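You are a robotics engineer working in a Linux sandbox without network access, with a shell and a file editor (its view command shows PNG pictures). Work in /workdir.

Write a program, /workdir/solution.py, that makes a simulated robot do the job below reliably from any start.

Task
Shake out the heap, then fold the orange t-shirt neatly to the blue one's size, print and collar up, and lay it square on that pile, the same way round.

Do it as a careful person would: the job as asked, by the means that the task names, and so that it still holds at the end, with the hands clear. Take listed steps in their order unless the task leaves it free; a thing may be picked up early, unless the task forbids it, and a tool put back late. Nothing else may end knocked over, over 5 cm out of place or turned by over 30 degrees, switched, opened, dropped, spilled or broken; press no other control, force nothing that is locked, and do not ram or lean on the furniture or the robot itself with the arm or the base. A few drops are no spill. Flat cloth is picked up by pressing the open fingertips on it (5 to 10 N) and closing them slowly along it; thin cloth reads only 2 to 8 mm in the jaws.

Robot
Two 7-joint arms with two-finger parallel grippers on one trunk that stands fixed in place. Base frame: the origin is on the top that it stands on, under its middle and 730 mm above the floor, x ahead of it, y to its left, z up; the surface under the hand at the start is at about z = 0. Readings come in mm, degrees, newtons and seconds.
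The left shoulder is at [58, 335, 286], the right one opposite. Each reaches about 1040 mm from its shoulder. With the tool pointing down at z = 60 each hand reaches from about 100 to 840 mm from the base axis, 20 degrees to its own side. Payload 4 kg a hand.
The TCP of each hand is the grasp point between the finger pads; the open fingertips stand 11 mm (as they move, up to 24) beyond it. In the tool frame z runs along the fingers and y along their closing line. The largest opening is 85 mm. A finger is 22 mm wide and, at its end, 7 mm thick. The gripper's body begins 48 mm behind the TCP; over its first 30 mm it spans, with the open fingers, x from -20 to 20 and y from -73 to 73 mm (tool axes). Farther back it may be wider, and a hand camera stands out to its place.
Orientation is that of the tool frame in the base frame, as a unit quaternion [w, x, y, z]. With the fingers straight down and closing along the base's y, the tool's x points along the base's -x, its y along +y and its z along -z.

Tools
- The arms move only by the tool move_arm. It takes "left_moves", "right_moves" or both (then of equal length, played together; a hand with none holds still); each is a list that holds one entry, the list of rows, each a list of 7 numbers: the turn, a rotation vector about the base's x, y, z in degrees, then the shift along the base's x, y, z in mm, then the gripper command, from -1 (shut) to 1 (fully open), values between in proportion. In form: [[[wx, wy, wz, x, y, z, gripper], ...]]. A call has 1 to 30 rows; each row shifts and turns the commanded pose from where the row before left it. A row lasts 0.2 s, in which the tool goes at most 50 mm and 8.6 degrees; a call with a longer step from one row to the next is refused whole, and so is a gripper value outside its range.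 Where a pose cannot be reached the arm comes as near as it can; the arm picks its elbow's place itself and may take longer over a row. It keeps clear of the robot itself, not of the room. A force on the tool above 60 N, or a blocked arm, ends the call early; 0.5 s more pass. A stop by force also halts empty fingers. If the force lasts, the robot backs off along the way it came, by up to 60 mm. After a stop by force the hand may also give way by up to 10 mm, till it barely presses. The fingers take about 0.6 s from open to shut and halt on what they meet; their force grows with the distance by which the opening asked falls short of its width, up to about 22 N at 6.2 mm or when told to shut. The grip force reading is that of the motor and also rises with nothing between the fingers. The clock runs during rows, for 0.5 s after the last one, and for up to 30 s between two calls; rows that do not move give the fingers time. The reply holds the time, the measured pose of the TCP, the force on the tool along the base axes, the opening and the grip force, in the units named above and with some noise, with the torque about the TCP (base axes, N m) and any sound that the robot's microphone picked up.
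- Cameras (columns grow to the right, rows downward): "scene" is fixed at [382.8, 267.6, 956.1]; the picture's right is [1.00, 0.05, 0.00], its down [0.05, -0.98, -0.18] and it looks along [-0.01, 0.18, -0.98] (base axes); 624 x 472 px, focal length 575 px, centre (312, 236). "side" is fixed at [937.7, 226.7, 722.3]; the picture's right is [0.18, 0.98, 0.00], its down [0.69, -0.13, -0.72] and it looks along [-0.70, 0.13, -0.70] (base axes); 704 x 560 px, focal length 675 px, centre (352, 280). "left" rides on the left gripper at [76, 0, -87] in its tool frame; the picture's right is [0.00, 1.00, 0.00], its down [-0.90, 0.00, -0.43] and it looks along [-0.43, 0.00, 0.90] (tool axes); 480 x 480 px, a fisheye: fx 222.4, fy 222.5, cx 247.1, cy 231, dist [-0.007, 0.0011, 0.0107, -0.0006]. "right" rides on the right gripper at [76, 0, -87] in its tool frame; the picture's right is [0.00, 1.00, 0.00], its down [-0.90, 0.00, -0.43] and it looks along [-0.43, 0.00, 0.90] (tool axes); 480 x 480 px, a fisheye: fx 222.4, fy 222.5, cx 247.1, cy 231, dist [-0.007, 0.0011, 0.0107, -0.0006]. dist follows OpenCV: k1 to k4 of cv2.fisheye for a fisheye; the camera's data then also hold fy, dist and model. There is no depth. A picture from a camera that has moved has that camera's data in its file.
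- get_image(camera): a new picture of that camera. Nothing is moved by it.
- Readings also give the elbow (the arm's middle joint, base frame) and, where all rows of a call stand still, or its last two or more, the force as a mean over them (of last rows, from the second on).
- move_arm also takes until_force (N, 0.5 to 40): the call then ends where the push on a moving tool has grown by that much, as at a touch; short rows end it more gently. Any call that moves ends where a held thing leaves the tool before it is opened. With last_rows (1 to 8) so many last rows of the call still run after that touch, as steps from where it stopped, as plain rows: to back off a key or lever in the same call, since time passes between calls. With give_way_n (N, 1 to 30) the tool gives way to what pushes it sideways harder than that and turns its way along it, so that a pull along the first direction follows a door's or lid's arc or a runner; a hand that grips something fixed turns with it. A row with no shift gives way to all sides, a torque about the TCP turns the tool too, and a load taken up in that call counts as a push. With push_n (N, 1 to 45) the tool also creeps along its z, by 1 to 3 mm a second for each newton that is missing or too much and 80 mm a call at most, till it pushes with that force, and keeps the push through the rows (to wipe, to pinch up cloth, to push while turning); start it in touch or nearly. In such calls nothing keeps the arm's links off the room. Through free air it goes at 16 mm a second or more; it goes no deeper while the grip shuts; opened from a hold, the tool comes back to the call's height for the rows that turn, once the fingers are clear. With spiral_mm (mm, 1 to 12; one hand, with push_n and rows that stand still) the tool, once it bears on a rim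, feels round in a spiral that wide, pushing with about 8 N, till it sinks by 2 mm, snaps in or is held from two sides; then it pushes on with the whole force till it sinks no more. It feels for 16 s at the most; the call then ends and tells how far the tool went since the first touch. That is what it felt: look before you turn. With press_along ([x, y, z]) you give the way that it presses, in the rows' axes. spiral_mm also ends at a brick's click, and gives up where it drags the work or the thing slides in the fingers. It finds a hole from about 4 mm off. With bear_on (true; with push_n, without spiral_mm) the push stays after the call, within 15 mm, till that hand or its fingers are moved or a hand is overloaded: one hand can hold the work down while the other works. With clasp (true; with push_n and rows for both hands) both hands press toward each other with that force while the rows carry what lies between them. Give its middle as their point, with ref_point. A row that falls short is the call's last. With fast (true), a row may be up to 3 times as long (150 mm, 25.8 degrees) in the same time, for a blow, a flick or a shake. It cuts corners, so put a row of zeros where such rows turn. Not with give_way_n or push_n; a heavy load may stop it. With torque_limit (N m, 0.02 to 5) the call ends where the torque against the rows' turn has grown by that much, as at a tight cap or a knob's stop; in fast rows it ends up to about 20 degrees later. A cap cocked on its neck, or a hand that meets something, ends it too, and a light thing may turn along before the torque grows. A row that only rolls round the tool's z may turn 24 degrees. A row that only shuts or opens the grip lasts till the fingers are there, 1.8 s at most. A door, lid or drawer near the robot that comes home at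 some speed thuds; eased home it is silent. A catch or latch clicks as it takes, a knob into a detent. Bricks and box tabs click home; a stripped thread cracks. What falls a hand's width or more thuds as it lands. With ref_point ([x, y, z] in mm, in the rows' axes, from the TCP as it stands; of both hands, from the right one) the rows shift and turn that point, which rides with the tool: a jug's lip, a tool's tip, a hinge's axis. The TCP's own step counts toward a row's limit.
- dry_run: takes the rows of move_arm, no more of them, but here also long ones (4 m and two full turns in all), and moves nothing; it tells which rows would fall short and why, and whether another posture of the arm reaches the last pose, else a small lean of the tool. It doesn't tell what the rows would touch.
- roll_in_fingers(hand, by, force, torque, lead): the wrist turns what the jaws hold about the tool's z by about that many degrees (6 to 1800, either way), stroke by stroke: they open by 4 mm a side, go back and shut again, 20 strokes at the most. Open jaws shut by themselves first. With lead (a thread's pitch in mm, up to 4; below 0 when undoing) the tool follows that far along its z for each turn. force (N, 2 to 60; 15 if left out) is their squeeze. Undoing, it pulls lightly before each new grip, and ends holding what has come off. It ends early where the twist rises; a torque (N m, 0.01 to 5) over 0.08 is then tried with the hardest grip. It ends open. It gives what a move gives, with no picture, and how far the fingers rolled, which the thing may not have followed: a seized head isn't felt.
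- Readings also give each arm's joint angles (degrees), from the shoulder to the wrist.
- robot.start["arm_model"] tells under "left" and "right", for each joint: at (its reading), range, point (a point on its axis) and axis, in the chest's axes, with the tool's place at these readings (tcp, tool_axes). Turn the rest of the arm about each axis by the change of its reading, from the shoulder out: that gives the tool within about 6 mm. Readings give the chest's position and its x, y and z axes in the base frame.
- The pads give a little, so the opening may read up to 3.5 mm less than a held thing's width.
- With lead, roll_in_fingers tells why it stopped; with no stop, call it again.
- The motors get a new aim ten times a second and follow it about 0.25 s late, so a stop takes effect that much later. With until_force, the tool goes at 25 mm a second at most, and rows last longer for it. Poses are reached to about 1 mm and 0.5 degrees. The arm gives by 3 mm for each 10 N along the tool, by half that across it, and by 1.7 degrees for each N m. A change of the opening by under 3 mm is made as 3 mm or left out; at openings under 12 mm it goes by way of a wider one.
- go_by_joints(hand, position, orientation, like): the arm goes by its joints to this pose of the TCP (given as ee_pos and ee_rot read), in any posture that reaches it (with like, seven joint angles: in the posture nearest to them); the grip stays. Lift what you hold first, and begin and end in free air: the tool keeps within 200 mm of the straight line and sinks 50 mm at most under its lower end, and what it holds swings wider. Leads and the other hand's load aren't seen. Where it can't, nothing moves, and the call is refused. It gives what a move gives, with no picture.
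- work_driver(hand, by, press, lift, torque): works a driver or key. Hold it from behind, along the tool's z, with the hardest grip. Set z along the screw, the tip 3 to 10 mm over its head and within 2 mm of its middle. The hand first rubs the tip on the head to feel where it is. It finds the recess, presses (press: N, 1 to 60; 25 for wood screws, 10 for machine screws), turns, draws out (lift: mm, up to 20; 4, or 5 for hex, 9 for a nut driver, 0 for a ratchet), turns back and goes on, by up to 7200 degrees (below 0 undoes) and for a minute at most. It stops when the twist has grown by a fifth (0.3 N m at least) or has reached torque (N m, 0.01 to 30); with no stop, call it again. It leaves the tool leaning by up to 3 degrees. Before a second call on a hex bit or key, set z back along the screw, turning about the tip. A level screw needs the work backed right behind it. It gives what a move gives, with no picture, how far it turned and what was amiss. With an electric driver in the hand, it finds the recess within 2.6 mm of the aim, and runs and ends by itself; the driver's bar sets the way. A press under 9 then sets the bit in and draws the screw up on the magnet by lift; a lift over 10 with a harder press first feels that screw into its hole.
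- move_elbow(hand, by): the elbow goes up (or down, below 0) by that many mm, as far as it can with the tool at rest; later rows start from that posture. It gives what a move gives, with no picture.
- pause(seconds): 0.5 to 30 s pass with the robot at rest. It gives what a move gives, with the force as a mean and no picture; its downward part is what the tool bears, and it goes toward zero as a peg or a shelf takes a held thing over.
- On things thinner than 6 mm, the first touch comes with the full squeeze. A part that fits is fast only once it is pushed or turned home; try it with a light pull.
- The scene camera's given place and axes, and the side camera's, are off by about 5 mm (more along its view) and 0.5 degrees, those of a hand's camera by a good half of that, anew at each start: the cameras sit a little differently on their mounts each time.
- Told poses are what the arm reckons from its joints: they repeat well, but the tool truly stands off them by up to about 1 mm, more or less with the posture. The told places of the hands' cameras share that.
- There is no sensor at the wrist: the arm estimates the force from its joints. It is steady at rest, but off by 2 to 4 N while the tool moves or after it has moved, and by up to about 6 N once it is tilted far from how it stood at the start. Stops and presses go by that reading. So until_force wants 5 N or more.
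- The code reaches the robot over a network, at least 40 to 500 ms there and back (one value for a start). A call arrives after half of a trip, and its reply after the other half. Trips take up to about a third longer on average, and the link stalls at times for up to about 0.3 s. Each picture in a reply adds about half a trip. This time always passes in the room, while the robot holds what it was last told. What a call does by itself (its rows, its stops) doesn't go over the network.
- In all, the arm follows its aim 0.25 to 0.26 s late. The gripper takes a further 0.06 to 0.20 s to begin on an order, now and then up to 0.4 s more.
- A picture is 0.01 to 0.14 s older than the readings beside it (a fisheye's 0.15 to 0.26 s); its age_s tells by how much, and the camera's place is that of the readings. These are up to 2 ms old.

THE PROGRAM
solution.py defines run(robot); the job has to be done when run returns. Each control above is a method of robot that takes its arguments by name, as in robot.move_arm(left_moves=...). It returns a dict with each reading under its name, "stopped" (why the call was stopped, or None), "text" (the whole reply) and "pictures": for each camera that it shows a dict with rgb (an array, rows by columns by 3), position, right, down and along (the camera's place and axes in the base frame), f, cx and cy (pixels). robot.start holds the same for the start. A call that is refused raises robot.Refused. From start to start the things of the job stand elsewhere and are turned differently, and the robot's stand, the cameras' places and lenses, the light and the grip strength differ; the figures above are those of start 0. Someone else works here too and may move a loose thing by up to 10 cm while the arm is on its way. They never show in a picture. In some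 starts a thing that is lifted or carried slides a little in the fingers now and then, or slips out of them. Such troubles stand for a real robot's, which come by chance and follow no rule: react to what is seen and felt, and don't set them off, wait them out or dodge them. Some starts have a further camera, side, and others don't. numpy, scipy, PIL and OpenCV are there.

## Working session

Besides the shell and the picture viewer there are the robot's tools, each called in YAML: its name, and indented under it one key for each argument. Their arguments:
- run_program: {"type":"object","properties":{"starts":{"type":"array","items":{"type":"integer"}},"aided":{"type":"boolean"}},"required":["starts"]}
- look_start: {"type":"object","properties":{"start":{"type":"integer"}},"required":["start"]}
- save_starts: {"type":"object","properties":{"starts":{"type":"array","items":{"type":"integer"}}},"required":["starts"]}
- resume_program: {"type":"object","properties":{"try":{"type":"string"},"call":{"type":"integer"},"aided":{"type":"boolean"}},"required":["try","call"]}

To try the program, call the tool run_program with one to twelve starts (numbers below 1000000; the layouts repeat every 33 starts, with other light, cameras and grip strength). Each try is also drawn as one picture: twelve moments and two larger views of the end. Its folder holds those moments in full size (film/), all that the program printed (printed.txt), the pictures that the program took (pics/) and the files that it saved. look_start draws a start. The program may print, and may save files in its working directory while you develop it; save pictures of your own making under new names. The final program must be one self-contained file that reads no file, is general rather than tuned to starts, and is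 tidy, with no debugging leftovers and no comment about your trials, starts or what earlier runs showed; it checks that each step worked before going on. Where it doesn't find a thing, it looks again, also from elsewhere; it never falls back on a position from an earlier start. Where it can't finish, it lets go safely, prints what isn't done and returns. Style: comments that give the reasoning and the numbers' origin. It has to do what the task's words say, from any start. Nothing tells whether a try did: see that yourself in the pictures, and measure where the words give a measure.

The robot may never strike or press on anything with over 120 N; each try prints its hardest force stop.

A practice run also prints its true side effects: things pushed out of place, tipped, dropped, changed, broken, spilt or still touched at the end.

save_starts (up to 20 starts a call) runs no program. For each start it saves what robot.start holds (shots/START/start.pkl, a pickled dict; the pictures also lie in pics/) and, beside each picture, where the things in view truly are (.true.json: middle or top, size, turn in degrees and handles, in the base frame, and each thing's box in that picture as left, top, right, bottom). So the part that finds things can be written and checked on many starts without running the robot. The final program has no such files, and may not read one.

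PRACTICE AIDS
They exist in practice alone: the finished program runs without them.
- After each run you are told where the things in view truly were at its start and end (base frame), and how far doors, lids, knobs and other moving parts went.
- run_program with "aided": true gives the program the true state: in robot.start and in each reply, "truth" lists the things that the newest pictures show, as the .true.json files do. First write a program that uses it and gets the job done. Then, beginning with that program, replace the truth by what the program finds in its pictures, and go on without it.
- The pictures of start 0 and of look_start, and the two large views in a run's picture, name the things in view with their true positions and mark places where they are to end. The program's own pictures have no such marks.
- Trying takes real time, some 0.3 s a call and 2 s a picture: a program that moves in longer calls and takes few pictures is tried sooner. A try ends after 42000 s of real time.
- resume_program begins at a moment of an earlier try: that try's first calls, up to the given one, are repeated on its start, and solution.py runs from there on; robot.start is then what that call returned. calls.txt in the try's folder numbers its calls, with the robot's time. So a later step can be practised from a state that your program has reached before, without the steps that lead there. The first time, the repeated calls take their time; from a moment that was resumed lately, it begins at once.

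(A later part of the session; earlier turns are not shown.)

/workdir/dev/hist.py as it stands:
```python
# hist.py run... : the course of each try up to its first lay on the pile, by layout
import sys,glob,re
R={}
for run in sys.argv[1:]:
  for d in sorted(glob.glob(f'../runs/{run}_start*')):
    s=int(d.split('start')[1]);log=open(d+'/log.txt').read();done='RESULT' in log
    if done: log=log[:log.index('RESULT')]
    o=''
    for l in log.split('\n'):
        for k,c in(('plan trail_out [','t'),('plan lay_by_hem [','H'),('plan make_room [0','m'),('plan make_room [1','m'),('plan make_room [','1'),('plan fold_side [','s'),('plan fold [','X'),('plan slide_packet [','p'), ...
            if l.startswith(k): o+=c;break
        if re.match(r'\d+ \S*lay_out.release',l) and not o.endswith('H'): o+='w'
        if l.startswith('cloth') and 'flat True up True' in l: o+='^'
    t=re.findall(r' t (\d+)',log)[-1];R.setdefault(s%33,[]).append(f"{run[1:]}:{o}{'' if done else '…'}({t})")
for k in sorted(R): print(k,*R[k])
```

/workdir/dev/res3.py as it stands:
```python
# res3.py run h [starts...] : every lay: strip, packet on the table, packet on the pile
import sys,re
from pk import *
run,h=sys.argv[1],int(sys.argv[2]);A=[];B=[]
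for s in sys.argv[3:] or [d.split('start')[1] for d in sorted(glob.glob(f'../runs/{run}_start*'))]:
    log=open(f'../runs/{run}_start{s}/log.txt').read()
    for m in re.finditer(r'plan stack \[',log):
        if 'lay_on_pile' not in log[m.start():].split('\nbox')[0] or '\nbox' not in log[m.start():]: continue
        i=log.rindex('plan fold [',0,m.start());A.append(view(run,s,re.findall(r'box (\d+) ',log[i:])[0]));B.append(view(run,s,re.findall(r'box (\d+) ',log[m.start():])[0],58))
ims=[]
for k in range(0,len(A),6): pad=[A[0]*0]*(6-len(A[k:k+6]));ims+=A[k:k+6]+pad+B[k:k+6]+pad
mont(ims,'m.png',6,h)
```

run_program:
  starts: [331,334,340,342,343,344,345,349,353,354,357,358]
  aided: true

```text
start 331: the program ran to its end; ended at 912 s after 318 calls; force stops 0; side effects: none; picture: runs/016_start331/film.png
truly, at the start (base frame, mm): orange t-shirt middle [483.0, 505.0, 32.0], its own corners (two of the hem, then the upper outer ends) [[516.0, 557.0, 1.0], [483.0, 514.0, 2.0], [381.0, 539.0, 1.0], [572.0, 504.0, 1.0]], the middle of its top edge [418.0, 440.0, 4.0], 20% lying open; linen napkin middle [615.0, -165.0, 131.0], its own corners [[619.0, 66.0, 132.0], [401.0, -146.0, 134.0], [606.0, -375.0, 131.0], [825.0, -163.0, 131.0]], 100% lying open; folded blue t-shirt middle [283.0, 642.0, 31.0], turned 136.0 degrees; folded green t-shirt middle [277.0, 648.0, 10.0], turned 133.0 degrees
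truly, at the end (base frame, mm): orange t-shirt middle [382.0, 297.0, 6.0], its own corners (two of the hem, then the upper outer ends) [[450.0, 73.0, 17.0], [302.0, 110.0, 13.0], [398.0, 390.0, 28.0], [611.0, 362.0, 9.0]], the middle of its top edge [395.0, 495.0, 2.0], 76% lying open; linen napkin middle [615.0, -165.0, 131.0], its own corners [[619.0, 66.0, 132.0], [401.0, -146.0, 134.0], [606.0, -375.0, 131.0], [825.0, -163.0, 131.0]], 100% lying open; iron middle [940.0, 163.0, 206.0], turned -135.0 degrees; folded blue t-shirt middle [283.0, 642.0, 31.0], turned 136.0 degrees; folded green t-shirt middle [277.0, 648.0, 10.0], turned 133.0 degrees
Starting over: the folded shirt does not cover the pile.

start 334: the program ran to its end; ended at 491 s after 207 calls; force stops 0; side effects: wt tee is still touched; picture: runs/016_start334/film.png
truly, at the start (base frame, mm): orange t-shirt middle [459.0, 465.0, 32.0], its own corners (two of the hem, then the upper outer ends) [[513.0, 496.0, 1.0], [463.0, 473.0, 2.0], [385.0, 543.0, 1.0], [537.0, 424.0, 1.0]], the middle of its top edge [371.0, 438.0, 4.0], 20% lying open; folded blue t-shirt middle [258.0, 571.0, 31.0], turned 142.0 degrees; folded green t-shirt middle [254.0, 573.0, 10.0], turned 140.0 degrees; linen napkin middle [579.0, -201.0, 131.0], its own corners [[584.0, 31.0, 132.0], [366.0, -181.0, 134.0], [571.0, -410.0, 131.0], [790.0, -198.0, 131.0]], 100% lying open
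truly, at the end (base frame, mm): orange t-shirt middle [193.0, 258.0, 8.0], its own corners (two of the hem, then the upper outer ends) [[339.0, 147.0, 3.0], [185.0, 2.0, 2.0], [303.0, 263.0, 8.0], [275.0, 417.0, 6.0]], the middle of its top edge [101.0, 417.0, 2.0], 54% lying open
truly, parts that move: iron heat dial turns from 0 (shut) to 270 (open) degrees: 0 at the start, 0 to 0 on the way, 0 at the end
Starting over: the collar end is tucked under.
Not done: the orange t-shirt is nowhere to be seen on the table.

start 340: the program ran to its end; ended at 1002 s after 352 calls; force stops 0; side effects: wt pile was pushed out of place; picture: runs/016_start340/film.png
truly, at the start (base frame, mm): orange t-shirt middle [322.0, -376.0, 32.0], its own corners (two of the hem, then the upper outer ends) [[351.0, -431.0, 1.0], [330.0, -381.0, 2.0], [403.0, -305.0, 1.0], [278.0, -453.0, 1.0]], the middle of its top edge [298.0, -288.0, 4.0], 20% lying open; folded blue t-shirt middle [451.0, -195.0, 31.0], turned 48.0 degrees; folded green t-shirt middle [455.0, -189.0, 10.0], turned 46.0 degrees
truly, at the end (base frame, mm): orange t-shirt middle [295.0, -344.0, 6.0], its own corners (two of the hem, then the upper outer ends) [[115.0, -147.0, 21.0], [416.0, -124.0, 22.0], [525.0, -412.0, 1.0], [143.0, -421.0, 1.0]], the middle of its top edge [315.0, -547.0, 2.0], 91% lying open
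truly, parts that move: iron heat dial turns from 0 (shut) to 270 (open) degrees: 0 at the start, 0 to 0 on the way, 0 at the end
Starting over: the shirt is not folded neatly.

start 342: the program ran to its end; ended at 526 s after 192 calls; force stops 0; side effects: none; picture: runs/016_start342/film.png
truly, at the start (base frame, mm): orange t-shirt middle [334.0, 354.0, 32.0], its own corners (two of the hem, then the upper outer ends) [[390.0, 381.0, 1.0], [339.0, 362.0, 2.0], [265.0, 437.0, 1.0], [409.0, 307.0, 1.0]], the middle of its top edge [245.0, 333.0, 4.0], 20% lying open; linen napkin middle [544.0, -236.0, 131.0], its own corners [[548.0, -5.0, 132.0], [331.0, -216.0, 134.0], [535.0, -446.0, 131.0], [754.0, -234.0, 131.0]], 100% lying open; folded blue t-shirt middle [215.0, 560.0, 31.0], turned 131.0 degrees; folded green t-shirt middle [207.0, 570.0, 10.0], turned 128.0 degrees
truly, at the end (base frame, mm): orange t-shirt middle [218.0, 569.0, 56.0], its own corners (two of the hem, then the upper outer ends) [[179.0, 490.0, 49.0], [145.0, 559.0, 58.0], [164.0, 626.0, 53.0], [231.0, 515.0, 52.0]], the middle of its top edge [148.0, 510.0, 43.0], 29% lying open; folded blue t-shirt middle [215.0, 560.0, 31.0], turned 131.0 degrees; folded green t-shirt middle [207.0, 570.0, 10.0], turned 128.0 degrees

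start 343: the program ran to its end; ended at 544 s after 224 calls; force stops 0; side effects: wt tee is still touched; picture: runs/016_start343/film.png
truly, at the start (base frame, mm): orange t-shirt middle [401.0, 431.0, 32.0], its own corners (two of the hem, then the upper outer ends) [[418.0, 491.0, 1.0], [398.0, 440.0, 2.0], [293.0, 436.0, 1.0], [486.0, 455.0, 1.0]], the middle of its top edge [356.0, 351.0, 4.0], 20% lying open; linen napkin middle [544.0, -236.0, 131.0], its own corners [[548.0, -5.0, 132.0], [331.0, -216.0, 134.0], [535.0, -446.0, 131.0], [754.0, -234.0, 131.0]], 100% lying open; folded blue t-shirt middle [229.0, 604.0, 31.0], turned 148.0 degrees; folded green t-shirt middle [226.0, 604.0, 10.0], turned 145.0 degrees
truly, at the end (base frame, mm): orange t-shirt middle [179.0, 246.0, 9.0], its own corners (two of the hem, then the upper outer ends) [[79.0, 461.0, 2.0], [120.0, 434.0, 12.0], [191.0, 119.0, 26.0], [334.0, 272.0, 6.0]], the middle of its top edge [200.0, 49.0, 1.0], 48% lying open
truly, parts that move: iron heat dial turns from 0 (shut) to 270 (open) degrees: 0 at the start, 0 to 0 on the way, 0 at the end
Starting over: the shirt is not folded neatly.
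Not done: the orange t-shirt is nowhere to be seen on the table.

start 344: the program ran to its end; ended at 999 s after 369 calls; force stops 0; side effects: none; picture: runs/016_start344/film.png
truly, at the start (base frame, mm): orange t-shirt middle [509.0, -83.0, 32.0], its own corners (two of the hem, then the upper outer ends) [[571.0, -77.0, 1.0], [516.0, -78.0, 2.0], [473.0, 18.0, 1.0], [563.0, -153.0, 1.0]], the middle of its top edge [418.0, -72.0, 4.0], 20% lying open; folded blue t-shirt middle [498.0, 231.0, 31.0], turned 81.0 degrees; folded green t-shirt middle [501.0, 245.0, 10.0], turned 79.0 degrees; iron heat dial middle [615.0, -600.0, 209.0], turned to 0.0 degrees (shut 0.0, open 270.0); iron middle [630.0, -600.0, 206.0], turned -180.0 degrees
truly, at the end (base frame, mm): orange t-shirt middle [434.0, -70.0, 9.0], its own corners (two of the hem, then the upper outer ends) [[655.0, -74.0, 25.0], [644.0, -116.0, 28.0], [319.0, -109.0, 19.0], [337.0, 7.0, 24.0]], the middle of its top edge [239.0, -69.0, 2.0], 51% lying open; folded blue t-shirt middle [498.0, 232.0, 31.0], turned 81.0 degrees; folded green t-shirt middle [501.0, 245.0, 10.0], turned 79.0 degrees
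truly, parts that move: iron heat dial turns from 0 (shut) to 270 (open) degrees: 0 at the start, 0 to 0 on the way, 0 at the end
Starting over: the collar end is tucked under.
Starting over: the collar end is tucked under.

start 345: the program ran to its end; ended at 912 s after 323 calls; force stops 0; side effects: none; picture: runs/016_start345/film.png
truly, at the start (base frame, mm): orange t-shirt middle [370.0, -421.0, 32.0], its own corners (two of the hem, then the upper outer ends) [[423.0, -454.0, 1.0], [380.0, -421.0, 2.0], [404.0, -319.0, 1.0], [371.0, -510.0, 1.0]], the middle of its top edge [305.0, -357.0, 4.0], 20% lying open; folded blue t-shirt middle [579.0, -203.0, 31.0], turned 50.0 degrees; folded green t-shirt middle [582.0, -197.0, 10.0], turned 47.0 degrees
truly, at the end (base frame, mm): orange t-shirt middle [579.0, -210.0, 55.0], its own corners (two of the hem, then the upper outer ends) [[493.0, -188.0, 51.0], [549.0, -113.0, 52.0], [594.0, -187.0, 53.0], [531.0, -246.0, 50.0]], the middle of its top edge [504.0, -157.0, 47.0], 28% lying open; folded blue t-shirt middle [579.0, -202.0, 31.0], turned 50.0 degrees; folded green t-shirt middle [582.0, -197.0, 10.0], turned 47.0 degrees
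truly, parts that move: iron heat dial turns from 0 (shut) to 270 (open) degrees: 0 at the start, 0 to 0 on the way, 0 at the end
Starting over: the folded shirt does not lie square on the pile.

start 349: the program ran to its end; ended at 888 s after 328 calls; force stops 0; side effects: wt tee is still touched; picture: runs/016_start349/film.png
truly, at the start (base frame, mm): orange t-shirt middle [524.0, -539.0, 32.0], its own corners (two of the hem, then the upper outer ends) [[559.0, -590.0, 1.0], [532.0, -543.0, 2.0], [594.0, -458.0, 1.0], [489.0, -621.0, 1.0]], the middle of its top edge [488.0, -455.0, 4.0], 20% lying open; folded blue t-shirt middle [673.0, -215.0, 31.0], turned 42.0 degrees; folded green t-shirt middle [682.0, -209.0, 10.0], turned 39.0 degrees; iron heat dial middle [223.0, -930.0, 209.0], turned to 0.0 degrees (shut 0.0, open 270.0); iron middle [233.0, -940.0, 206.0], turned 135.0 degrees
truly, at the end (base frame, mm): orange t-shirt middle [376.0, 53.0, 6.0], its own corners (two of the hem, then the upper outer ends) [[558.0, 44.0, 1.0], [438.0, -216.0, 2.0], [147.0, -34.0, 13.0], [353.0, 257.0, 11.0]], the middle of its top edge [267.0, 191.0, 2.0], 79% lying open; folded blue t-shirt middle [673.0, -215.0, 31.0], turned 42.0 degrees; folded green t-shirt middle [682.0, -208.0, 10.0], turned 39.0 degrees
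truly, parts that move: iron heat dial turns from 0 (shut) to 270 (open) degrees: 0 at the start, 0 to 0 on the way, 0 at the end
Starting over: the collar end is tucked under.

start 353: the program ran to its end; ended at 967 s after 329 calls; force stops 0; side effects: wt tee is still touched; picture: runs/016_start353/film.png
truly, at the start (base frame, mm): orange t-shirt middle [527.0, 333.0, 32.0], its own corners (two of the hem, then the upper outer ends) [[545.0, 392.0, 1.0], [525.0, 342.0, 2.0], [420.0, 338.0, 1.0], [613.0, 357.0, 1.0]], the middle of its top edge [483.0, 253.0, 4.0], 20% lying open; folded blue t-shirt middle [325.0, 499.0, 31.0], turned 150.0 degrees; folded green t-shirt middle [321.0, 499.0, 10.0], turned 148.0 degrees
truly, at the end (base frame, mm): orange t-shirt middle [389.0, 160.0, 6.0], its own corners (two of the hem, then the upper outer ends) [[162.0, 64.0, 22.0], [262.0, 361.0, 25.0], [568.0, 331.0, 19.0], [426.0, -43.0, 3.0]], the middle of its top edge [575.0, 94.0, 2.0], 86% lying open; folded blue t-shirt middle [325.0, 499.0, 31.0], turned 150.0 degrees; folded green t-shirt middle [321.0, 499.0, 10.0], turned 148.0 degrees
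Starting over: the collar end is tucked under.
Starting over: the collar end is tucked under.

start 354: the program ran to its end; ended at 920 s after 341 calls; force stops 0; side effects: wt pile was pushed out of place; picture: runs/016_start354/film.png
truly, at the start (base frame, mm): orange t-shirt middle [293.0, -495.0, 32.0], its own corners (two of the hem, then the upper outer ends) [[335.0, -541.0, 1.0], [302.0, -498.0, 2.0], [352.0, -405.0, 1.0], [270.0, -581.0, 1.0]], the middle of its top edge [247.0, -416.0, 4.0], 20% lying open; folded blue t-shirt middle [476.0, -270.0, 31.0], turned 79.0 degrees; folded green t-shirt middle [482.0, -260.0, 10.0], turned 77.0 degrees
truly, at the end (base frame, mm): orange t-shirt middle [642.0, -286.0, 56.0], its own corners (two of the hem, then the upper outer ends) [[574.0, -297.0, 50.0], [585.0, -225.0, 55.0], [630.0, -203.0, 53.0], [594.0, -294.0, 47.0]], the middle of its top edge [551.0, -285.0, 43.0], 27% lying open; folded blue t-shirt middle [630.0, -292.0, 31.0], turned 81.0 degrees; folded green t-shirt middle [629.0, -281.0, 10.0], turned 79.0 degrees
truly, parts that move: iron heat dial turns from 0 (shut) to 270 (open) degrees: 0 at the start, 0 to 0 on the way, 0 at the end
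Starting over: the shirt is not folded neatly.
Starting over: the shirt is not folded neatly.
Not done: the shirt does not lie neatly folded on the pile, and the time is up.
The pile was pushed aside to make space and is not back in its place.

start 357: the program ran to its end; ended at 888 s after 323 calls; force stops 0; side effects: none; picture: runs/016_start357/film.png
truly, at the start (base frame, mm): orange t-shirt middle [601.0, 377.0, 32.0], its own corners (two of the hem, then the upper outer ends) [[641.0, 425.0, 1.0], [603.0, 386.0, 2.0], [504.0, 424.0, 1.0], [689.0, 366.0, 1.0]], the middle of its top edge [529.0, 321.0, 4.0], 20% lying open; folded blue t-shirt middle [377.0, 584.0, 31.0], turned 152.0 degrees; folded green t-shirt middle [373.0, 585.0, 10.0], turned 149.0 degrees; linen napkin middle [686.0, -236.0, 131.0], its own corners [[690.0, -5.0, 132.0], [472.0, -216.0, 134.0], [677.0, -446.0, 131.0], [896.0, -234.0, 131.0]], 100% lying open
truly, at the end (base frame, mm): orange t-shirt middle [383.0, 595.0, 55.0], its own corners (two of the hem, then the upper outer ends) [[386.0, 525.0, 52.0], [324.0, 556.0, 50.0], [265.0, 600.0, 53.0], [425.0, 533.0, 50.0]], the middle of its top edge [352.0, 493.0, 43.0], 31% lying open; folded blue t-shirt middle [377.0, 584.0, 31.0], turned 152.0 degrees; folded green t-shirt middle [373.0, 585.0, 10.0], turned 149.0 degrees
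Starting over: the shirt is not folded neatly.

start 358: the program ran to its end; ended at 1067 s after 395 calls; force stops 0; side effects: none; picture: runs/016_start358/film.png
truly, at the start (base frame, mm): orange t-shirt middle [463.0, 362.0, 32.0], its own corners (two of the hem, then the upper outer ends) [[497.0, 414.0, 1.0], [464.0, 371.0, 2.0], [361.0, 397.0, 1.0], [552.0, 361.0, 1.0]], the middle of its top edge [398.0, 298.0, 4.0], 20% lying open; linen napkin middle [544.0, -236.0, 131.0], its own corners [[548.0, -5.0, 132.0], [331.0, -216.0, 134.0], [535.0, -446.0, 131.0], [754.0, -234.0, 131.0]], 100% lying open; folded blue t-shirt middle [164.0, 519.0, 31.0], turned 106.0 degrees; folded green t-shirt middle [168.0, 525.0, 10.0], turned 103.0 degrees
truly, at the end (base frame, mm): orange t-shirt middle [423.0, 222.0, 7.0], its own corners (two of the hem, then the upper outer ends) [[537.0, 415.0, 18.0], [669.0, 255.0, 13.0], [417.0, 101.0, 4.0], [301.0, 207.0, 18.0]], the middle of its top edge [268.0, 104.0, 2.0], 66% lying open; folded blue t-shirt middle [164.0, 519.0, 31.0], turned 106.0 degrees; folded green t-shirt middle [168.0, 525.0, 10.0], turned 103.0 degrees; linen napkin middle [544.0, -236.0, 131.0], its own corners [[548.0, -5.0, 132.0], [331.0, -216.0, 134.0], [535.0, -446.0, 131.0], [754.0, -234.0, 131.0]], 100% lying open
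truly, parts that move: iron heat dial turns from 0 (shut) to 270 (open) degrees: 0 at the start, 0 to 0 on the way, 0 at the end
Starting over: something stands in the hands' way.
Starting over: the shirt is not folded neatly.
Starting over: a side does not stay folded.
```

```bash
cd /workdir/dev; OMP_NUM_THREADS=1 python3 hist.py 016 | cut -c1-200; for d in ../runs/016_start*; do echo "== ${d##*start} $(head -1 $d/log.txt | cut -c9-)"; awk '/^plan fold \[/{f=1;print "  ",$0} /^box/{b=$0} f&&/^box/{print "    table",$5,$6,$7,$8,$9;f=0} /^plan stack \[/{p=1} p&&/lay_on_pile/{q=1} q&&/^box/{print "    pile",$5,$6,$7,$8,$9;q=0;p=0} /^RESULT|^SETBACK/&&!/no room for the next/{print "    ",$0}' $d/log.txt; done | cut -c1-120
```

```text
1 16:twwHtwwHsssXpP!ttwww!twwH^1^Hss…(911)
4 16:twHss1s1XpP!ttw…(490)
10 16:twwH^HsssXpP!ttwwwHtwwH11twwH^m^H…(1001)
12 16:twwH^1twwHssss1XpP(525)
13 16:twwHsss1XPppP!ttw…(543)
14 16:twwH^HHs1sXPpP!ttwwHsss1XpP!ttwHsss…(999)
15 16:twHs1ssXpP(313)
19 16:ttwwwwHssXpP!ttwwwwwww!ttwwH…(888)
23 16:twwH^HssXpP!ttwwwHsss1XpP!ttwH…(966)
24 16:twwHsssXpP!ttwwH^1^1^HHHss1s1XpP!…(919)
27 16:twttwwHHsssXpP!ttwwwwHsssXpP(887)
28 16:twwHs11s1X!ttw!twwmHss1s11XPpP!ttwwHsssssss1!t…(1066)
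== 331 {'FOLD_Z': 60}
   plan fold [3] 9/9
    table [177,215] out 2 full 0.95
    pile [186,214] out 1 full 0.96
     SETBACK the folded shirt does not cover the pile
     SETBACK the shirt lies too crumpled to be slid
== 334 {'FOLD_Z': 60, 'FOLD_WIPES': (20, 10)}
   plan fold [9] 6/6
    table [177,216] out 0 full 0.96
    pile [187,215] out 5 full 0.96
     SETBACK the collar end is tucked under
== 340 {'FOLD_Z': 60}
   plan fold [5] 8/8
    table [181,224] out 1 full 0.96
    pile [208,200] out 7 full 0.95
     SETBACK the shirt is not folded neatly
== 342 {}
   plan fold [9] 3/3
    table [178,214] out 1 full 0.96
    pile [201,215] out 3 full 0.94
     RESULT misfit 19 off [6,-5] turn 5 [201,215] out 3 full 0.94 print 145
== 343 {'FOLD_Z': 60}
   plan fold [10] 6/6
    table [200,231] out 8 full 0.95
    pile [210,217] out 11 full 0.93
     SETBACK the shirt is not folded neatly
== 344 {'FOLD_Z': 60}
   plan fold [0] 1/1
    table [172,216] out 1 full 0.96
    pile [201,206] out 6 full 0.96
     SETBACK the collar end is tucked under
   plan fold [7] 3/3
    table [173,213] out 2 full 0.96
    pile [187,210] out 5 full 0.95
     SETBACK the collar end is tucked under
== 345 {}
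   plan fold [11] 4/4
    table [182,214] out 1 full 0.95
    pile [204,210] out 3 full 0.96
     RESULT misfit 24 off [-1,-8] turn 4 [204,210] out 3 full 0.96 print 148
     SETBACK the folded shirt does not lie square on the pile
   plan fold [3] 6/6
    table [180,217] out 2 full 0.95
    pile [196,218] out 3 full 0.93
     RESULT misfit 10 off [-1,2] turn -1 [196,218] out 3 full 0.93 print 151
== 349 {}
   plan fold [5] 4/4
    table [180,216] out 1 full 0.95
    pile [184,219] out 5 full 0.95
     SETBACK the collar end is tucked under
     SETBACK the shirt lies too crumpled to be slid
== 353 {'FOLD_Z': 60, 'FOLD_WIPES': (20, 10)}
   plan fold [2] 4/4
    table [174,217] out 1 full 0.96
    pile [188,209] out 5 full 0.97
     SETBACK the collar end is tucked under
   plan fold [1] 5/5
    table [176,219] out 1 full 0.96
    pile [187,206] out 7 full 0.95
     SETBACK the collar end is tucked under
== 354 {'FOLD_Z': 60, 'FOLD_WIPES': (20, 10)}
   plan fold [5] 5/5
    table [178,228] out 5 full 0.95
    pile [183,200] out 11 full 0.97
     SETBACK the shirt is not folded neatly
   plan fold [2] 7/7
    table [188,234] out 4 full 0.96
    pile [190,200] out 16 full 0.96
     SETBACK the shirt is not folded neatly
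== 357 {'FOLD_Z': 60, 'FOLD_WIPES': (20, 10)}
   plan fold [9] 6/6
    table [178,217] out 1 full 0.95
    pile [188,219] out 15 full 0.93
     SETBACK the shirt is not folded neatly
   plan fold [1] 11/11
    table [177,227] out 4 full 0.95
    pile [197,232] out 14 full 0.95
     RESULT misfit 12 off [0,-4] turn 3 [197,232] out 14 full 0.95 print 148
== 358 {}
   plan fold [10] 5/5
     SETBACK something stands in the hands' way
    table [181,216] out 2 full 0.96
     SETBACK the shirt lies too crumpled to be slid
   plan fold [10] 5/5
    table [195,223] out 4 full 0.96
    pile [204,207] out 28 full 0.94
     SETBACK the shirt is not folded neatly
     SETBACK a side does not stay folded
```

```bash
cd /workdir/dev; OMP_NUM_THREADS=1 python3 res3.py 016 270
```

```text
(no output)
```

View /workdir/dev/m.png

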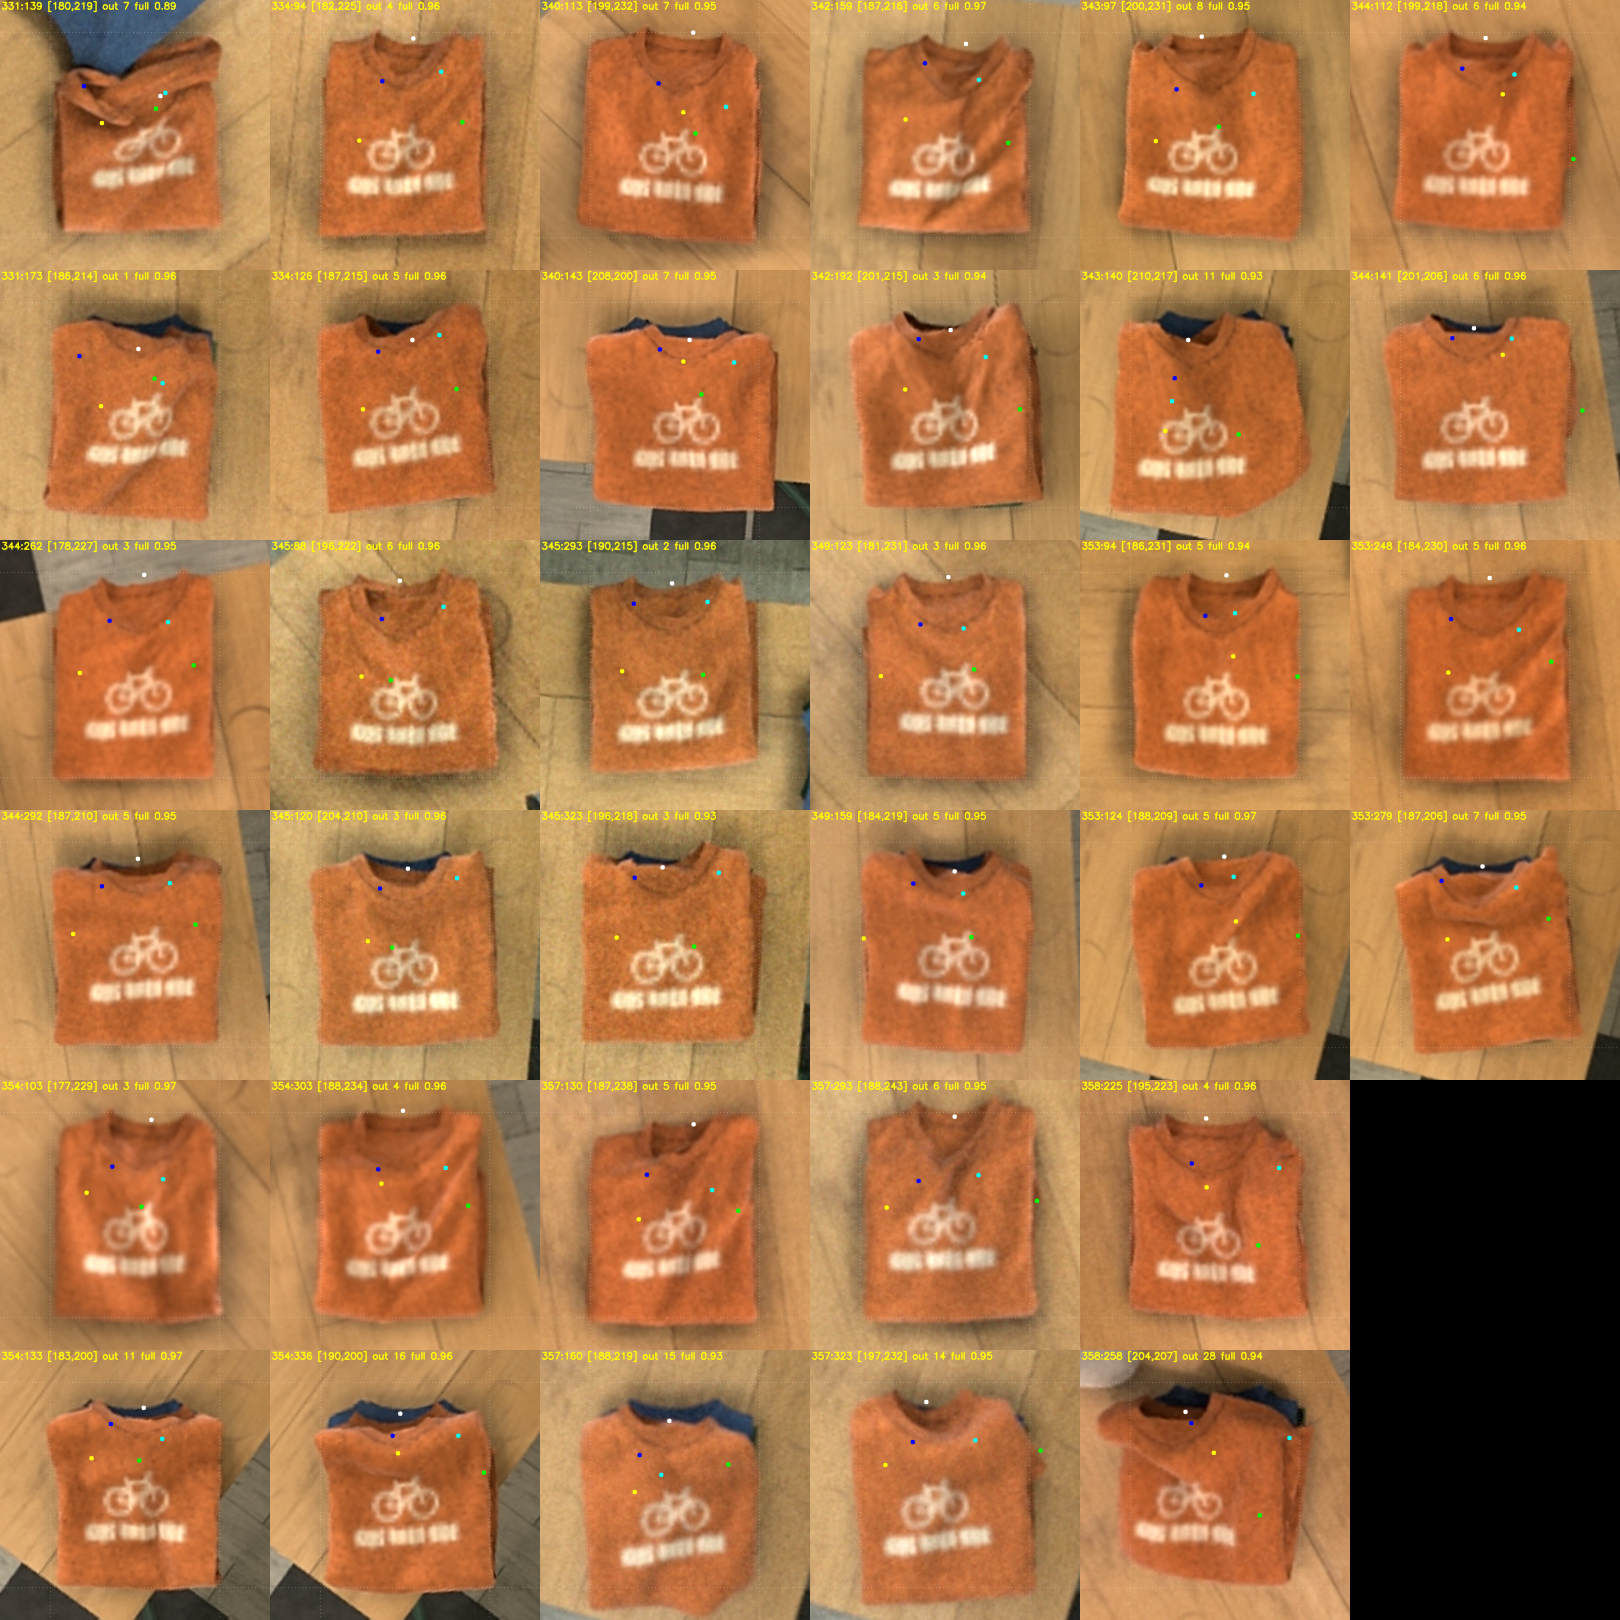

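```bash
cd /workdir/dev; for d in ../runs/015_start*; do echo "${d##*start} $(head -1 $d/log.txt | cut -c9-) $(grep -h RESULT $d/log.txt | cut -c8-)"; done | cut -c1-220; diff <(sed -n '/^PACKET_LAYERS/,/^# Where two/p' src_015/e_tracks.py) <(sed -n '/^PACKET_LAYERS/,/^# Where two/p' ../src/e_tracks.py) | cut -c1-200 | head -50; cat sn2.py; OMP_NUM_THREADS=1 python3 tz.py 016 | cut -c1-150
```

```text
300 {'LAY_HEIGHT': 82.0, 'LAY_SHORT': 3, 'FORCE': 1, 'NEXT': [{'LAY_HEIGHT': 112.0, 'LAY_SHORT': 13}]} misfit 16 off [2,4] turn 2 [200,210] out 6 full 0.98 print 156
301 {'ONE_FOLD': True, 'ONE_STACK': True} 
303 {'LAY_HEIGHT': 112.0, 'LAY_SHORT': 13, 'FORCE': 1, 'NEXT': [{'LAY_HEIGHT': 97.0, 'LAY_SHORT': 7}]} misfit 10 off [-2,3] turn -1 [186,217] out 3 full 0.96 print 154
306 {'LAY_HEIGHT': 97.0, 'LAY_SHORT': 7, 'FORCE': 1, 'NEXT': [{'LAY_HEIGHT': 112.0, 'LAY_SHORT': 13}]} misfit 18 off [-3,-3] turn -4 [199,214] out 3 full 0.98 print 160
310 {'ONE_FOLD': True, 'ONE_STACK': True, 'FORCE': 1} 
313 {'ONE_STACK': True, 'FORCE': 1, 'NEXT': [{'ONE_FOLD': True, 'ONE_STACK': False}]} misfit 44 off [6,1] turn 14 [172,212] out 5 full 0.94 print 148
315 {'ONE_FOLD': True, 'FORCE': 1, 'NEXT': [{'ONE_FOLD': False, 'ONE_STACK': True}]} misfit 16 off [7,-4] turn 2 [187,209] out 4 full 0.96 print 159
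317 {'LAY_HEIGHT': 82.0, 'LAY_SHORT': 3, 'FORCE': 1, 'NEXT': [{'LAY_HEIGHT': 97.0, 'LAY_SHORT': 7}]} 
318 {'LAY_HEIGHT': 97.0, 'LAY_SHORT': 7, 'FORCE': 1, 'NEXT': [{'LAY_HEIGHT': 82.0, 'LAY_SHORT': 3}]} misfit 18 off [-4,8] turn -2 [185,213] out 7 full 0.96 print 158
319 {'LAY_HEIGHT': 82.0, 'LAY_SHORT': 3, 'ONE_STACK': True, 'FORCE': 1, 'NEXT': [{'ONE_FOLD': True, 'NAPE_BITE': 55}]} 
322 {'LAY_HEIGHT': 112.0, 'LAY_SHORT': 13, 'FORCE': 1, 'NEXT': [{'LAY_HEIGHT': 82.0, 'LAY_SHORT': 3}]} misfit 12 off [2,-2] turn 1 [185,212] out 5 full 0.97 print 146
325 {'ONE_FOLD': True, 'ONE_STACK': True} 
3c3
< HOLD = 147.0
---
> HOLD = 143.0
11c11
< LAY_HEIGHT, LAY_SHORT = PILE_TOP + 55, 7.0
---
> LAY_HEIGHT, LAY_SHORT = PILE_TOP + 60, 10.0
32c32
<         side, start = (1, -1)[hand] * (not ONE_STACK), touchdown[hand]
---
>         side, start = (1, -1)[hand], touchdown[hand]
52,54d51
<     if ONE_STACK:
<         turn = wrap(turn)
<         return np.array([both(int(a != 0), hand_track(int(a != 0), 0, b, c), PARKED[int(a == 0)]) for a, b, c in STACK_LEANS])
58,75c55
< def slide_track(routes, layers, at=(0, 0)):
<     """Press with wide open jaws on a point of the cloth and slide that along routes [..., step, (x, y, bearing)]."""
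<     steps = pose(placed(at, routes[..., XY], toward(routes[..., 2])),
<                  layers * LAYER - PRESS * GIVE - shortening(85), routes[..., 2], width=85)
<     first, last = steps[..., :1, :], steps[..., -1:, :]
<     return np.concatenate([altered(first, z=120), first, steps, altered(last, z=120)], -2)
< 
< 
< def moved_plans(plans, start, goals):
<     """Plans [goal, ...] for cloth that has been slid from start to goals, each (x, y, bearing)."""
<     goals = goals.reshape((-1,) + (1,) * (plans.ndim - 1) + (3,))
<     old, new = toward(start[2]), toward(goals[..., 2])
<     moved = pose(placed(local(plans[..., XY], start[XY], old), goals[..., XY], new), plans[..., Z],
<                  plans[..., HEADING] + goals[..., 2] - start[2], placed(local(plans[..., LEAN], 0, old), 0, new),
<                  plans[..., WIDTH])
<     return np.where(pinching_hands(plans)[..., None, None], moved, plans)
< 
< 
---
> # Where two hands may press on the flat or the side-folded shirt, as (across, along) from its middle.
# sn2.py run cols h half_mm "calls-substring" start... : fixed cameras' snapshots cropped round the true shirt
import os,sys,glob,re,cv2,json,numpy as np
from mont import mont
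run,cols,h,half=sys.argv[1],*map(int,sys.argv[2:5]);idx=eval(sys.argv[5]);ims=[]
for s in sys.argv[6:]:
    at={}
    for l in open(f'../runs/{run}_start{s}/log.txt'):
        if re.match(r'\d+ ',l): n=int(l.split()[0])
        if '#T' in l: p=l.split();at[n]=np.mean(eval(p[1])+[eval(p[2])],0)
    gi=[int(l.split()[0]) for l in open(f'../runs/{run}_start{s}/calls.txt') if 'get_image' in l];al=[f for f in sorted(glob.glob(f'../runs/{run}_start{s}/pics/*.png')) if '/000_' not in f];assert len(gi)==len(al),(len(gi),len(al))
    cs=[at[max(k for k in at if k<=n+5)] for n,f in zip(gi,al) if '_side' in f or '_scene' in f]
    fs=sorted(glob.glob(f'../runs/{run}_start{s}/pics/*_s[ic]*.png'));fs=[f for f in fs if '/000_' not in f];per=2 if any('side' in f for f in fs) else 1
    for i in idx:
      for j in range(per):
        try: f,c=fs[i*per+j],cs[i*per+j]
        except IndexError: continue
        if os.environ.get('C','s') not in f[-10:] and per==2: continue
        k=json.load(open(f[:-4]+'.json')) if os.path.exists(f[:-4]+'.json') else json.load(open(sorted(glob.glob(os.path.dirname(f)+'/*'+f[f.rindex('_'):-4]+'.json'))[0]))
        im=cv2.imread(f);r=c-k['position'];z=r@k['along'];u,v=int(k['cx']+k['f']*(r@k['right'])/z),int(k['cy']+k['f']*(r@k['down'])/z);n=int(half*k['f']/z)
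        im=np.clip(im*min(2.5,max(1,210/np.percentile(im,97))),0,255).astype(np.uint8)
        im=cv2.warpAffine(im,np.array([[h/2/n,0,(n-u)*h/2/n],[0,h/2/n,(n-v)*h/2/n]]),(h,h),flags=cv2.INTER_CUBIC);cv2.putText(im,s+':'+f.split('/')[-1][:6],(3,14),0,.45,(0,255,255));ims.append(im)
mont(ims,'m.png',cols,h)
331 229:0.76/47 243:0.58/39 251:0.36/50 264:0.64/42 278:0.70/30 290:0.90/31 297:0.90/29 308:0.97/20 317:0.76/31
334 078:0.53/46 084:0.52/47 094:0.28/37 103:0.28/36 126:0.27/85 140:0.19/95 148:0.45/45 157:0.44/48 171:0.54/36
340 261:0.87/22 274:0.86/31 281:0.87/26 290:0.84/25 298:0.48/37 311:0.66/20 325:0.71/33 337:0.91/37 344:0.92/37
342 110:0.91/29 118:0.76/32 126:0.72/30 134:0.60/42 142:0.55/37 148:0.54/37 159:0.27/43 169:0.28/41 192:0.29/86
343 081:0.54/37 087:0.54/36 097:0.30/38 107:0.30/36 140:0.30/84 155:0.15/97 164:0.41/44 173:0.37/43 187:0.48/35
344 272:0.29/34 292:0.27/82 306:0.18/88 314:0.34/41 323:0.34/46 336:0.65/36 347:0.88/26 356:0.71/36 364:0.55/42
345 243:0.93/32 252:0.74/40 261:0.58/39 267:0.58/37 276:0.54/34 283:0.53/33 293:0.27/38 303:0.28/38 323:0.28/81
349 230:0.45/46 243:0.48/39 255:0.62/27 268:0.67/38 282:0.57/28 290:0.48/49 300:0.50/45 313:0.51/29 326:0.79/38
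353 231:0.53/35 237:0.53/33 248:0.29/42 257:0.29/35 279:0.26/94 292:0.19/85 301:0.34/50 310:0.40/44 323:0.78/33
354 241:0.89/32 253:0.95/31 261:0.76/35 270:0.57/35 277:0.57/34 286:0.54/33 293:0.53/32 303:0.30/39 336:0.27/90
357 230:0.65/27 243:0.86/28 256:0.91/27 264:0.73/40 272:0.58/40 281:0.54/40 293:0.31/36 302:0.31/34 323:0.31/83
358 325:0.91/30 333:0.76/43 341:0.72/36 349:0.67/43 358:0.65/41 366:0.64/37 375:0.65/36 383:0.64/46 390:0.66/32
```

```bash
cd /workdir/dev; OMP_NUM_THREADS=1 python3 res3.py 015 230
```

```text
(no output)
```

View /workdir/dev/m.png

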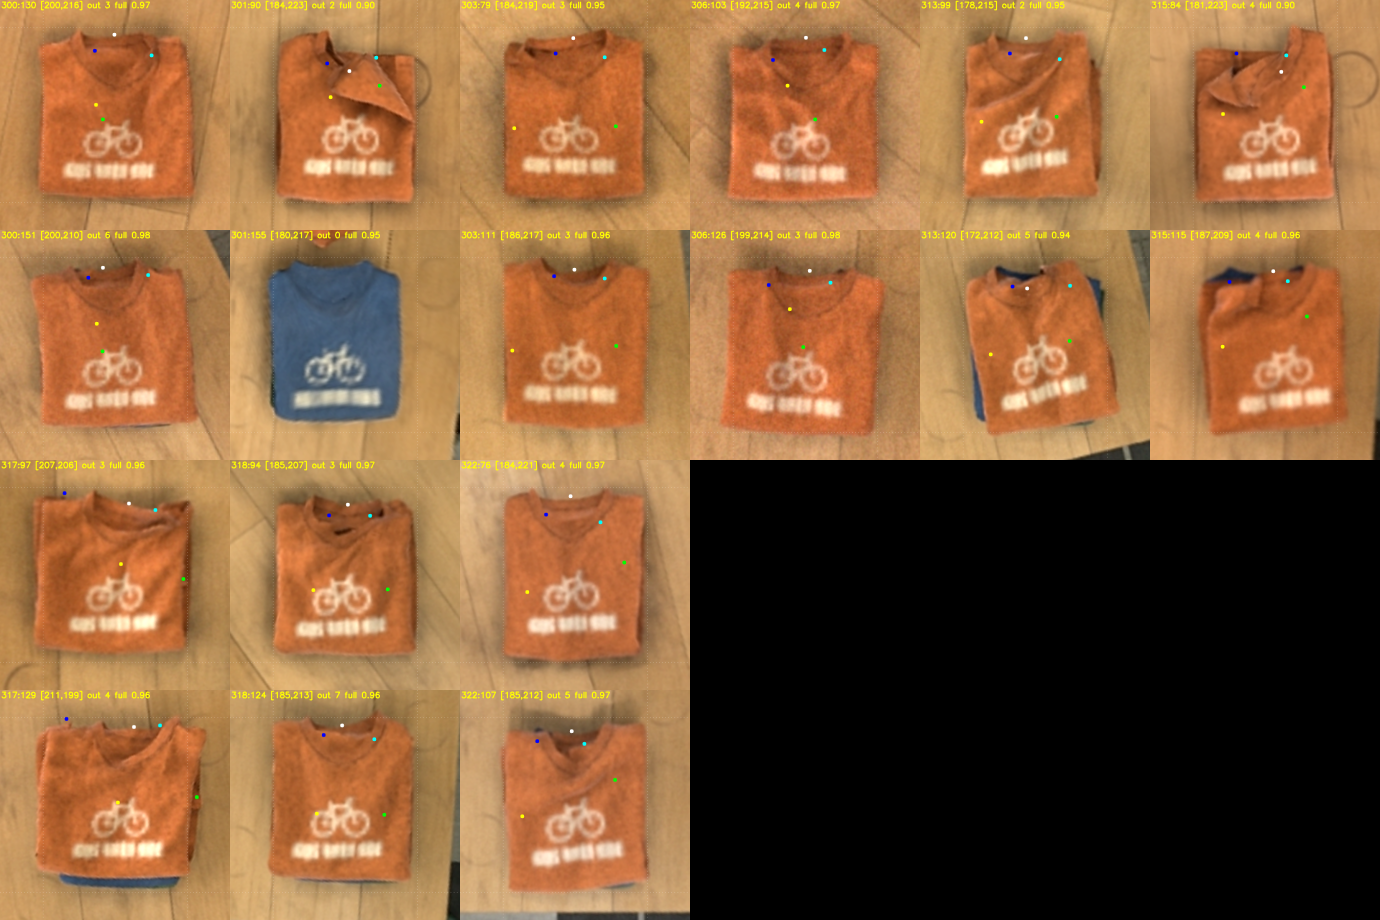

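```bash
cd /workdir/dev; tail -1 ../runs/015_start303/log.txt | cut -c1-900; head -c 600 ../runs/016_start344/calls.txt; echo; grep -n "lay_on_pile" -A1 ../runs/016_start344/log.txt | grep -v "^--" | head -12 | cut -c1-200; ls ../runs/016_start344 | grep -v look_ ; cat pk.py
```

```text
END t 489.0 {'name': 'orange t-shirt', 'centre': [272.0, -11.0, 5.0], 'corners': [[259.0, 241.0, 0.0], [82.0, -208.0, 16.0], [388.0, -181.0, 6.0], [403.0, 138.0, 2.0]], 'top_z': 38.0, 'own_corners': [[82.0, -208.0, 16.0], [336.0, -71.0, 16.0], [255.0, 232.0, 6.0], [410.0, -153.0, 4.0]], 'lies_open': 0.63, 'neck': [408.0, 84.0, 2.0]} {'name': 'folded blue t-shirt', 'centre': [628.0, -257.0, 31.0], 'size': [189.0, 229.0, 21.0], 'yaw': 38.0, 'tilt': 0, 'foot_top_z': [21.0, 42.0]}
1 0.1 s get_image
2 0.4 s get_image
3 4.7 s move_arm
4 4.9 s get_image
5 5.2 s get_image
6 8.5 s move_arm
7 8.7 s get_image
8 8.9 s get_image
9 18.6 s move_arm
10 21.3 s move_arm
11 23.2 s move_arm
12 27.0 s move_arm
13 31.1 s move_arm
14 36.4 s move_arm
15 38.4 s move_arm
16 38.6 s get_image
17 42.6 s move_arm
18 45.2 s move_arm
19 47.1 s move_arm
20 51.0 s move_arm
21 53.4 s move_arm
22 57.3 s move_arm
23 62.2 s move_arm
24 64.5 s move_arm
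25 66.7 s move_arm
26 66.8 s get_image
27 67.1 s get_image
28 72.8 s move_arm
29 75.5 s move_arm
30 76.4 s move_arm
31 78.3 s move_arm
32 81.6 s move_arm

340:127 lay_on_pile.pinch [11] t 381.5 real 3245 | [421,0] z31.5 F[0,2,6] w8.6 | [386,-146] z29.7 F[-3,0,7] w9.8 
341-    #q [24,43,-4,115,-70,25,-36] [33,35,0,125,18,17,26]
343:130 lay_on_pile.carry [21] t 386.9 real 3411 | [560,308] z248.8 F[2,-1,0] w8.2 | [539,146] z247.1 F[-2,2,0] w9.4 
344-    #q [9,17,24,106,-42,46,-42] [48,36,-6,73,24,48,17]
346:133 lay_on_pile.carry [15] t 392.0 real 3594 | [484,320] z126.1 F[0,-1,1] w8.2 | [461,156] z124.6 F[-2,1,1] w9.4 
347-    #q [11,32,27,105,-33,56,-47] [35,47,-21,74,11,49,27]
349:136 lay_on_pile.release [13] t 395.8 real 3694 | [454,327] z176.5 F[-1,1,0] w65.1 | [431,157] z175.2 F[-1,0,-1] w64.7 
350-    #q [12,24,30,106,-28,61,-50] [37,41,-22,76,10,53,24]
735:278 lay_on_pile.pinch [13] t 772.6 real 6838 | [431,36] z31.1 F[-2,0,4] w10.5 | [451,-109] z32.2 F[-2,-1,8] w10.9 
736-    #q [47,40,18,117,-61,20,-75] [7,41,-20,115,1,17,77]
738:281 lay_on_pile.carry [18] t 777.4 real 6970 | [567,308] z246.0 F[-1,-2,-1] w10.1 | [543,154] z251.3 F[-1,2,2] w9.8 
739-    #q [5,25,33,103,-59,65,-25] [54,46,-2,53,25,71,21]
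calls.txt
film
film.png
log.txt
pics
printed.txt
solution.py
# pk.py cols h run:start:look[:z] ... : packet in its own frame, at 0.7 mm a pixel
import sys,glob,re,cv2
from seq import *
def view(run,s,n,z=20,w=150):
    d=load(f'../runs/{run}_start{s}/look_{int(n):03d}.pkl');log=open(f'../runs/{run}_start{s}/log.txt').read()
    b=min(re.findall(r'box (\d+) (\S+) (\S+) (.*)',log)[::-1],key=lambda b:abs(int(b[0])-int(n)))[1:];o=np.array(eval(b[0]),float);ax=L.toward(float(b[1]))
    if z>40 and d['B']: o=np.array(d['B']['centre'][:2]);ax=L.toward(d['B']['yaw']+90)
    v=min(d['V'],key=lambda v:L.length(np.array(v.camera['position'][:2])-o))
    g=L.placed(np.stack(np.meshgrid(np.arange(-w,w,.5),np.arange(w,-w,-.5)),-1),o,ax)
    im=cv2.remap(np.asarray(v.camera['rgb'],np.uint8)[...,::-1],v.project(np.dstack([g,g[...,0]*0+z]))[0].astype(np.float32),None,cv2.INTER_CUBIC)
    im=np.clip(im*(215/np.percentile(im,97)),0,255).astype(np.uint8)
    for x in(-94,94):im[::8,2*(w+x)]=255
    for x in(-114,114):im[2*(w+x),::8]=255
    if d['T']:
        for q,col in zip(d['T']['own_corners']+[d['T']['neck']],[(255,0,0),(255,255,0),(0,255,0),(0,255,255),(255,255,255)]):
            u=L.local(np.array(q[:2]),o,ax);cv2.circle(im,(int(2*(w+u[0])),int(2*(w-u[1]))),5,col,-1)
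    cv2.putText(im,f'{s}:{n} {b[2]}',(3,20),0,.7,(0,255,255),2);return im
if __name__=='__main__':
    mont([view(*a.split(':')[:3],*map(int,a.split(':')[3:])) for a in sys.argv[3:]],'m.png',int(sys.argv[1]),int(sys.argv[2]))
```

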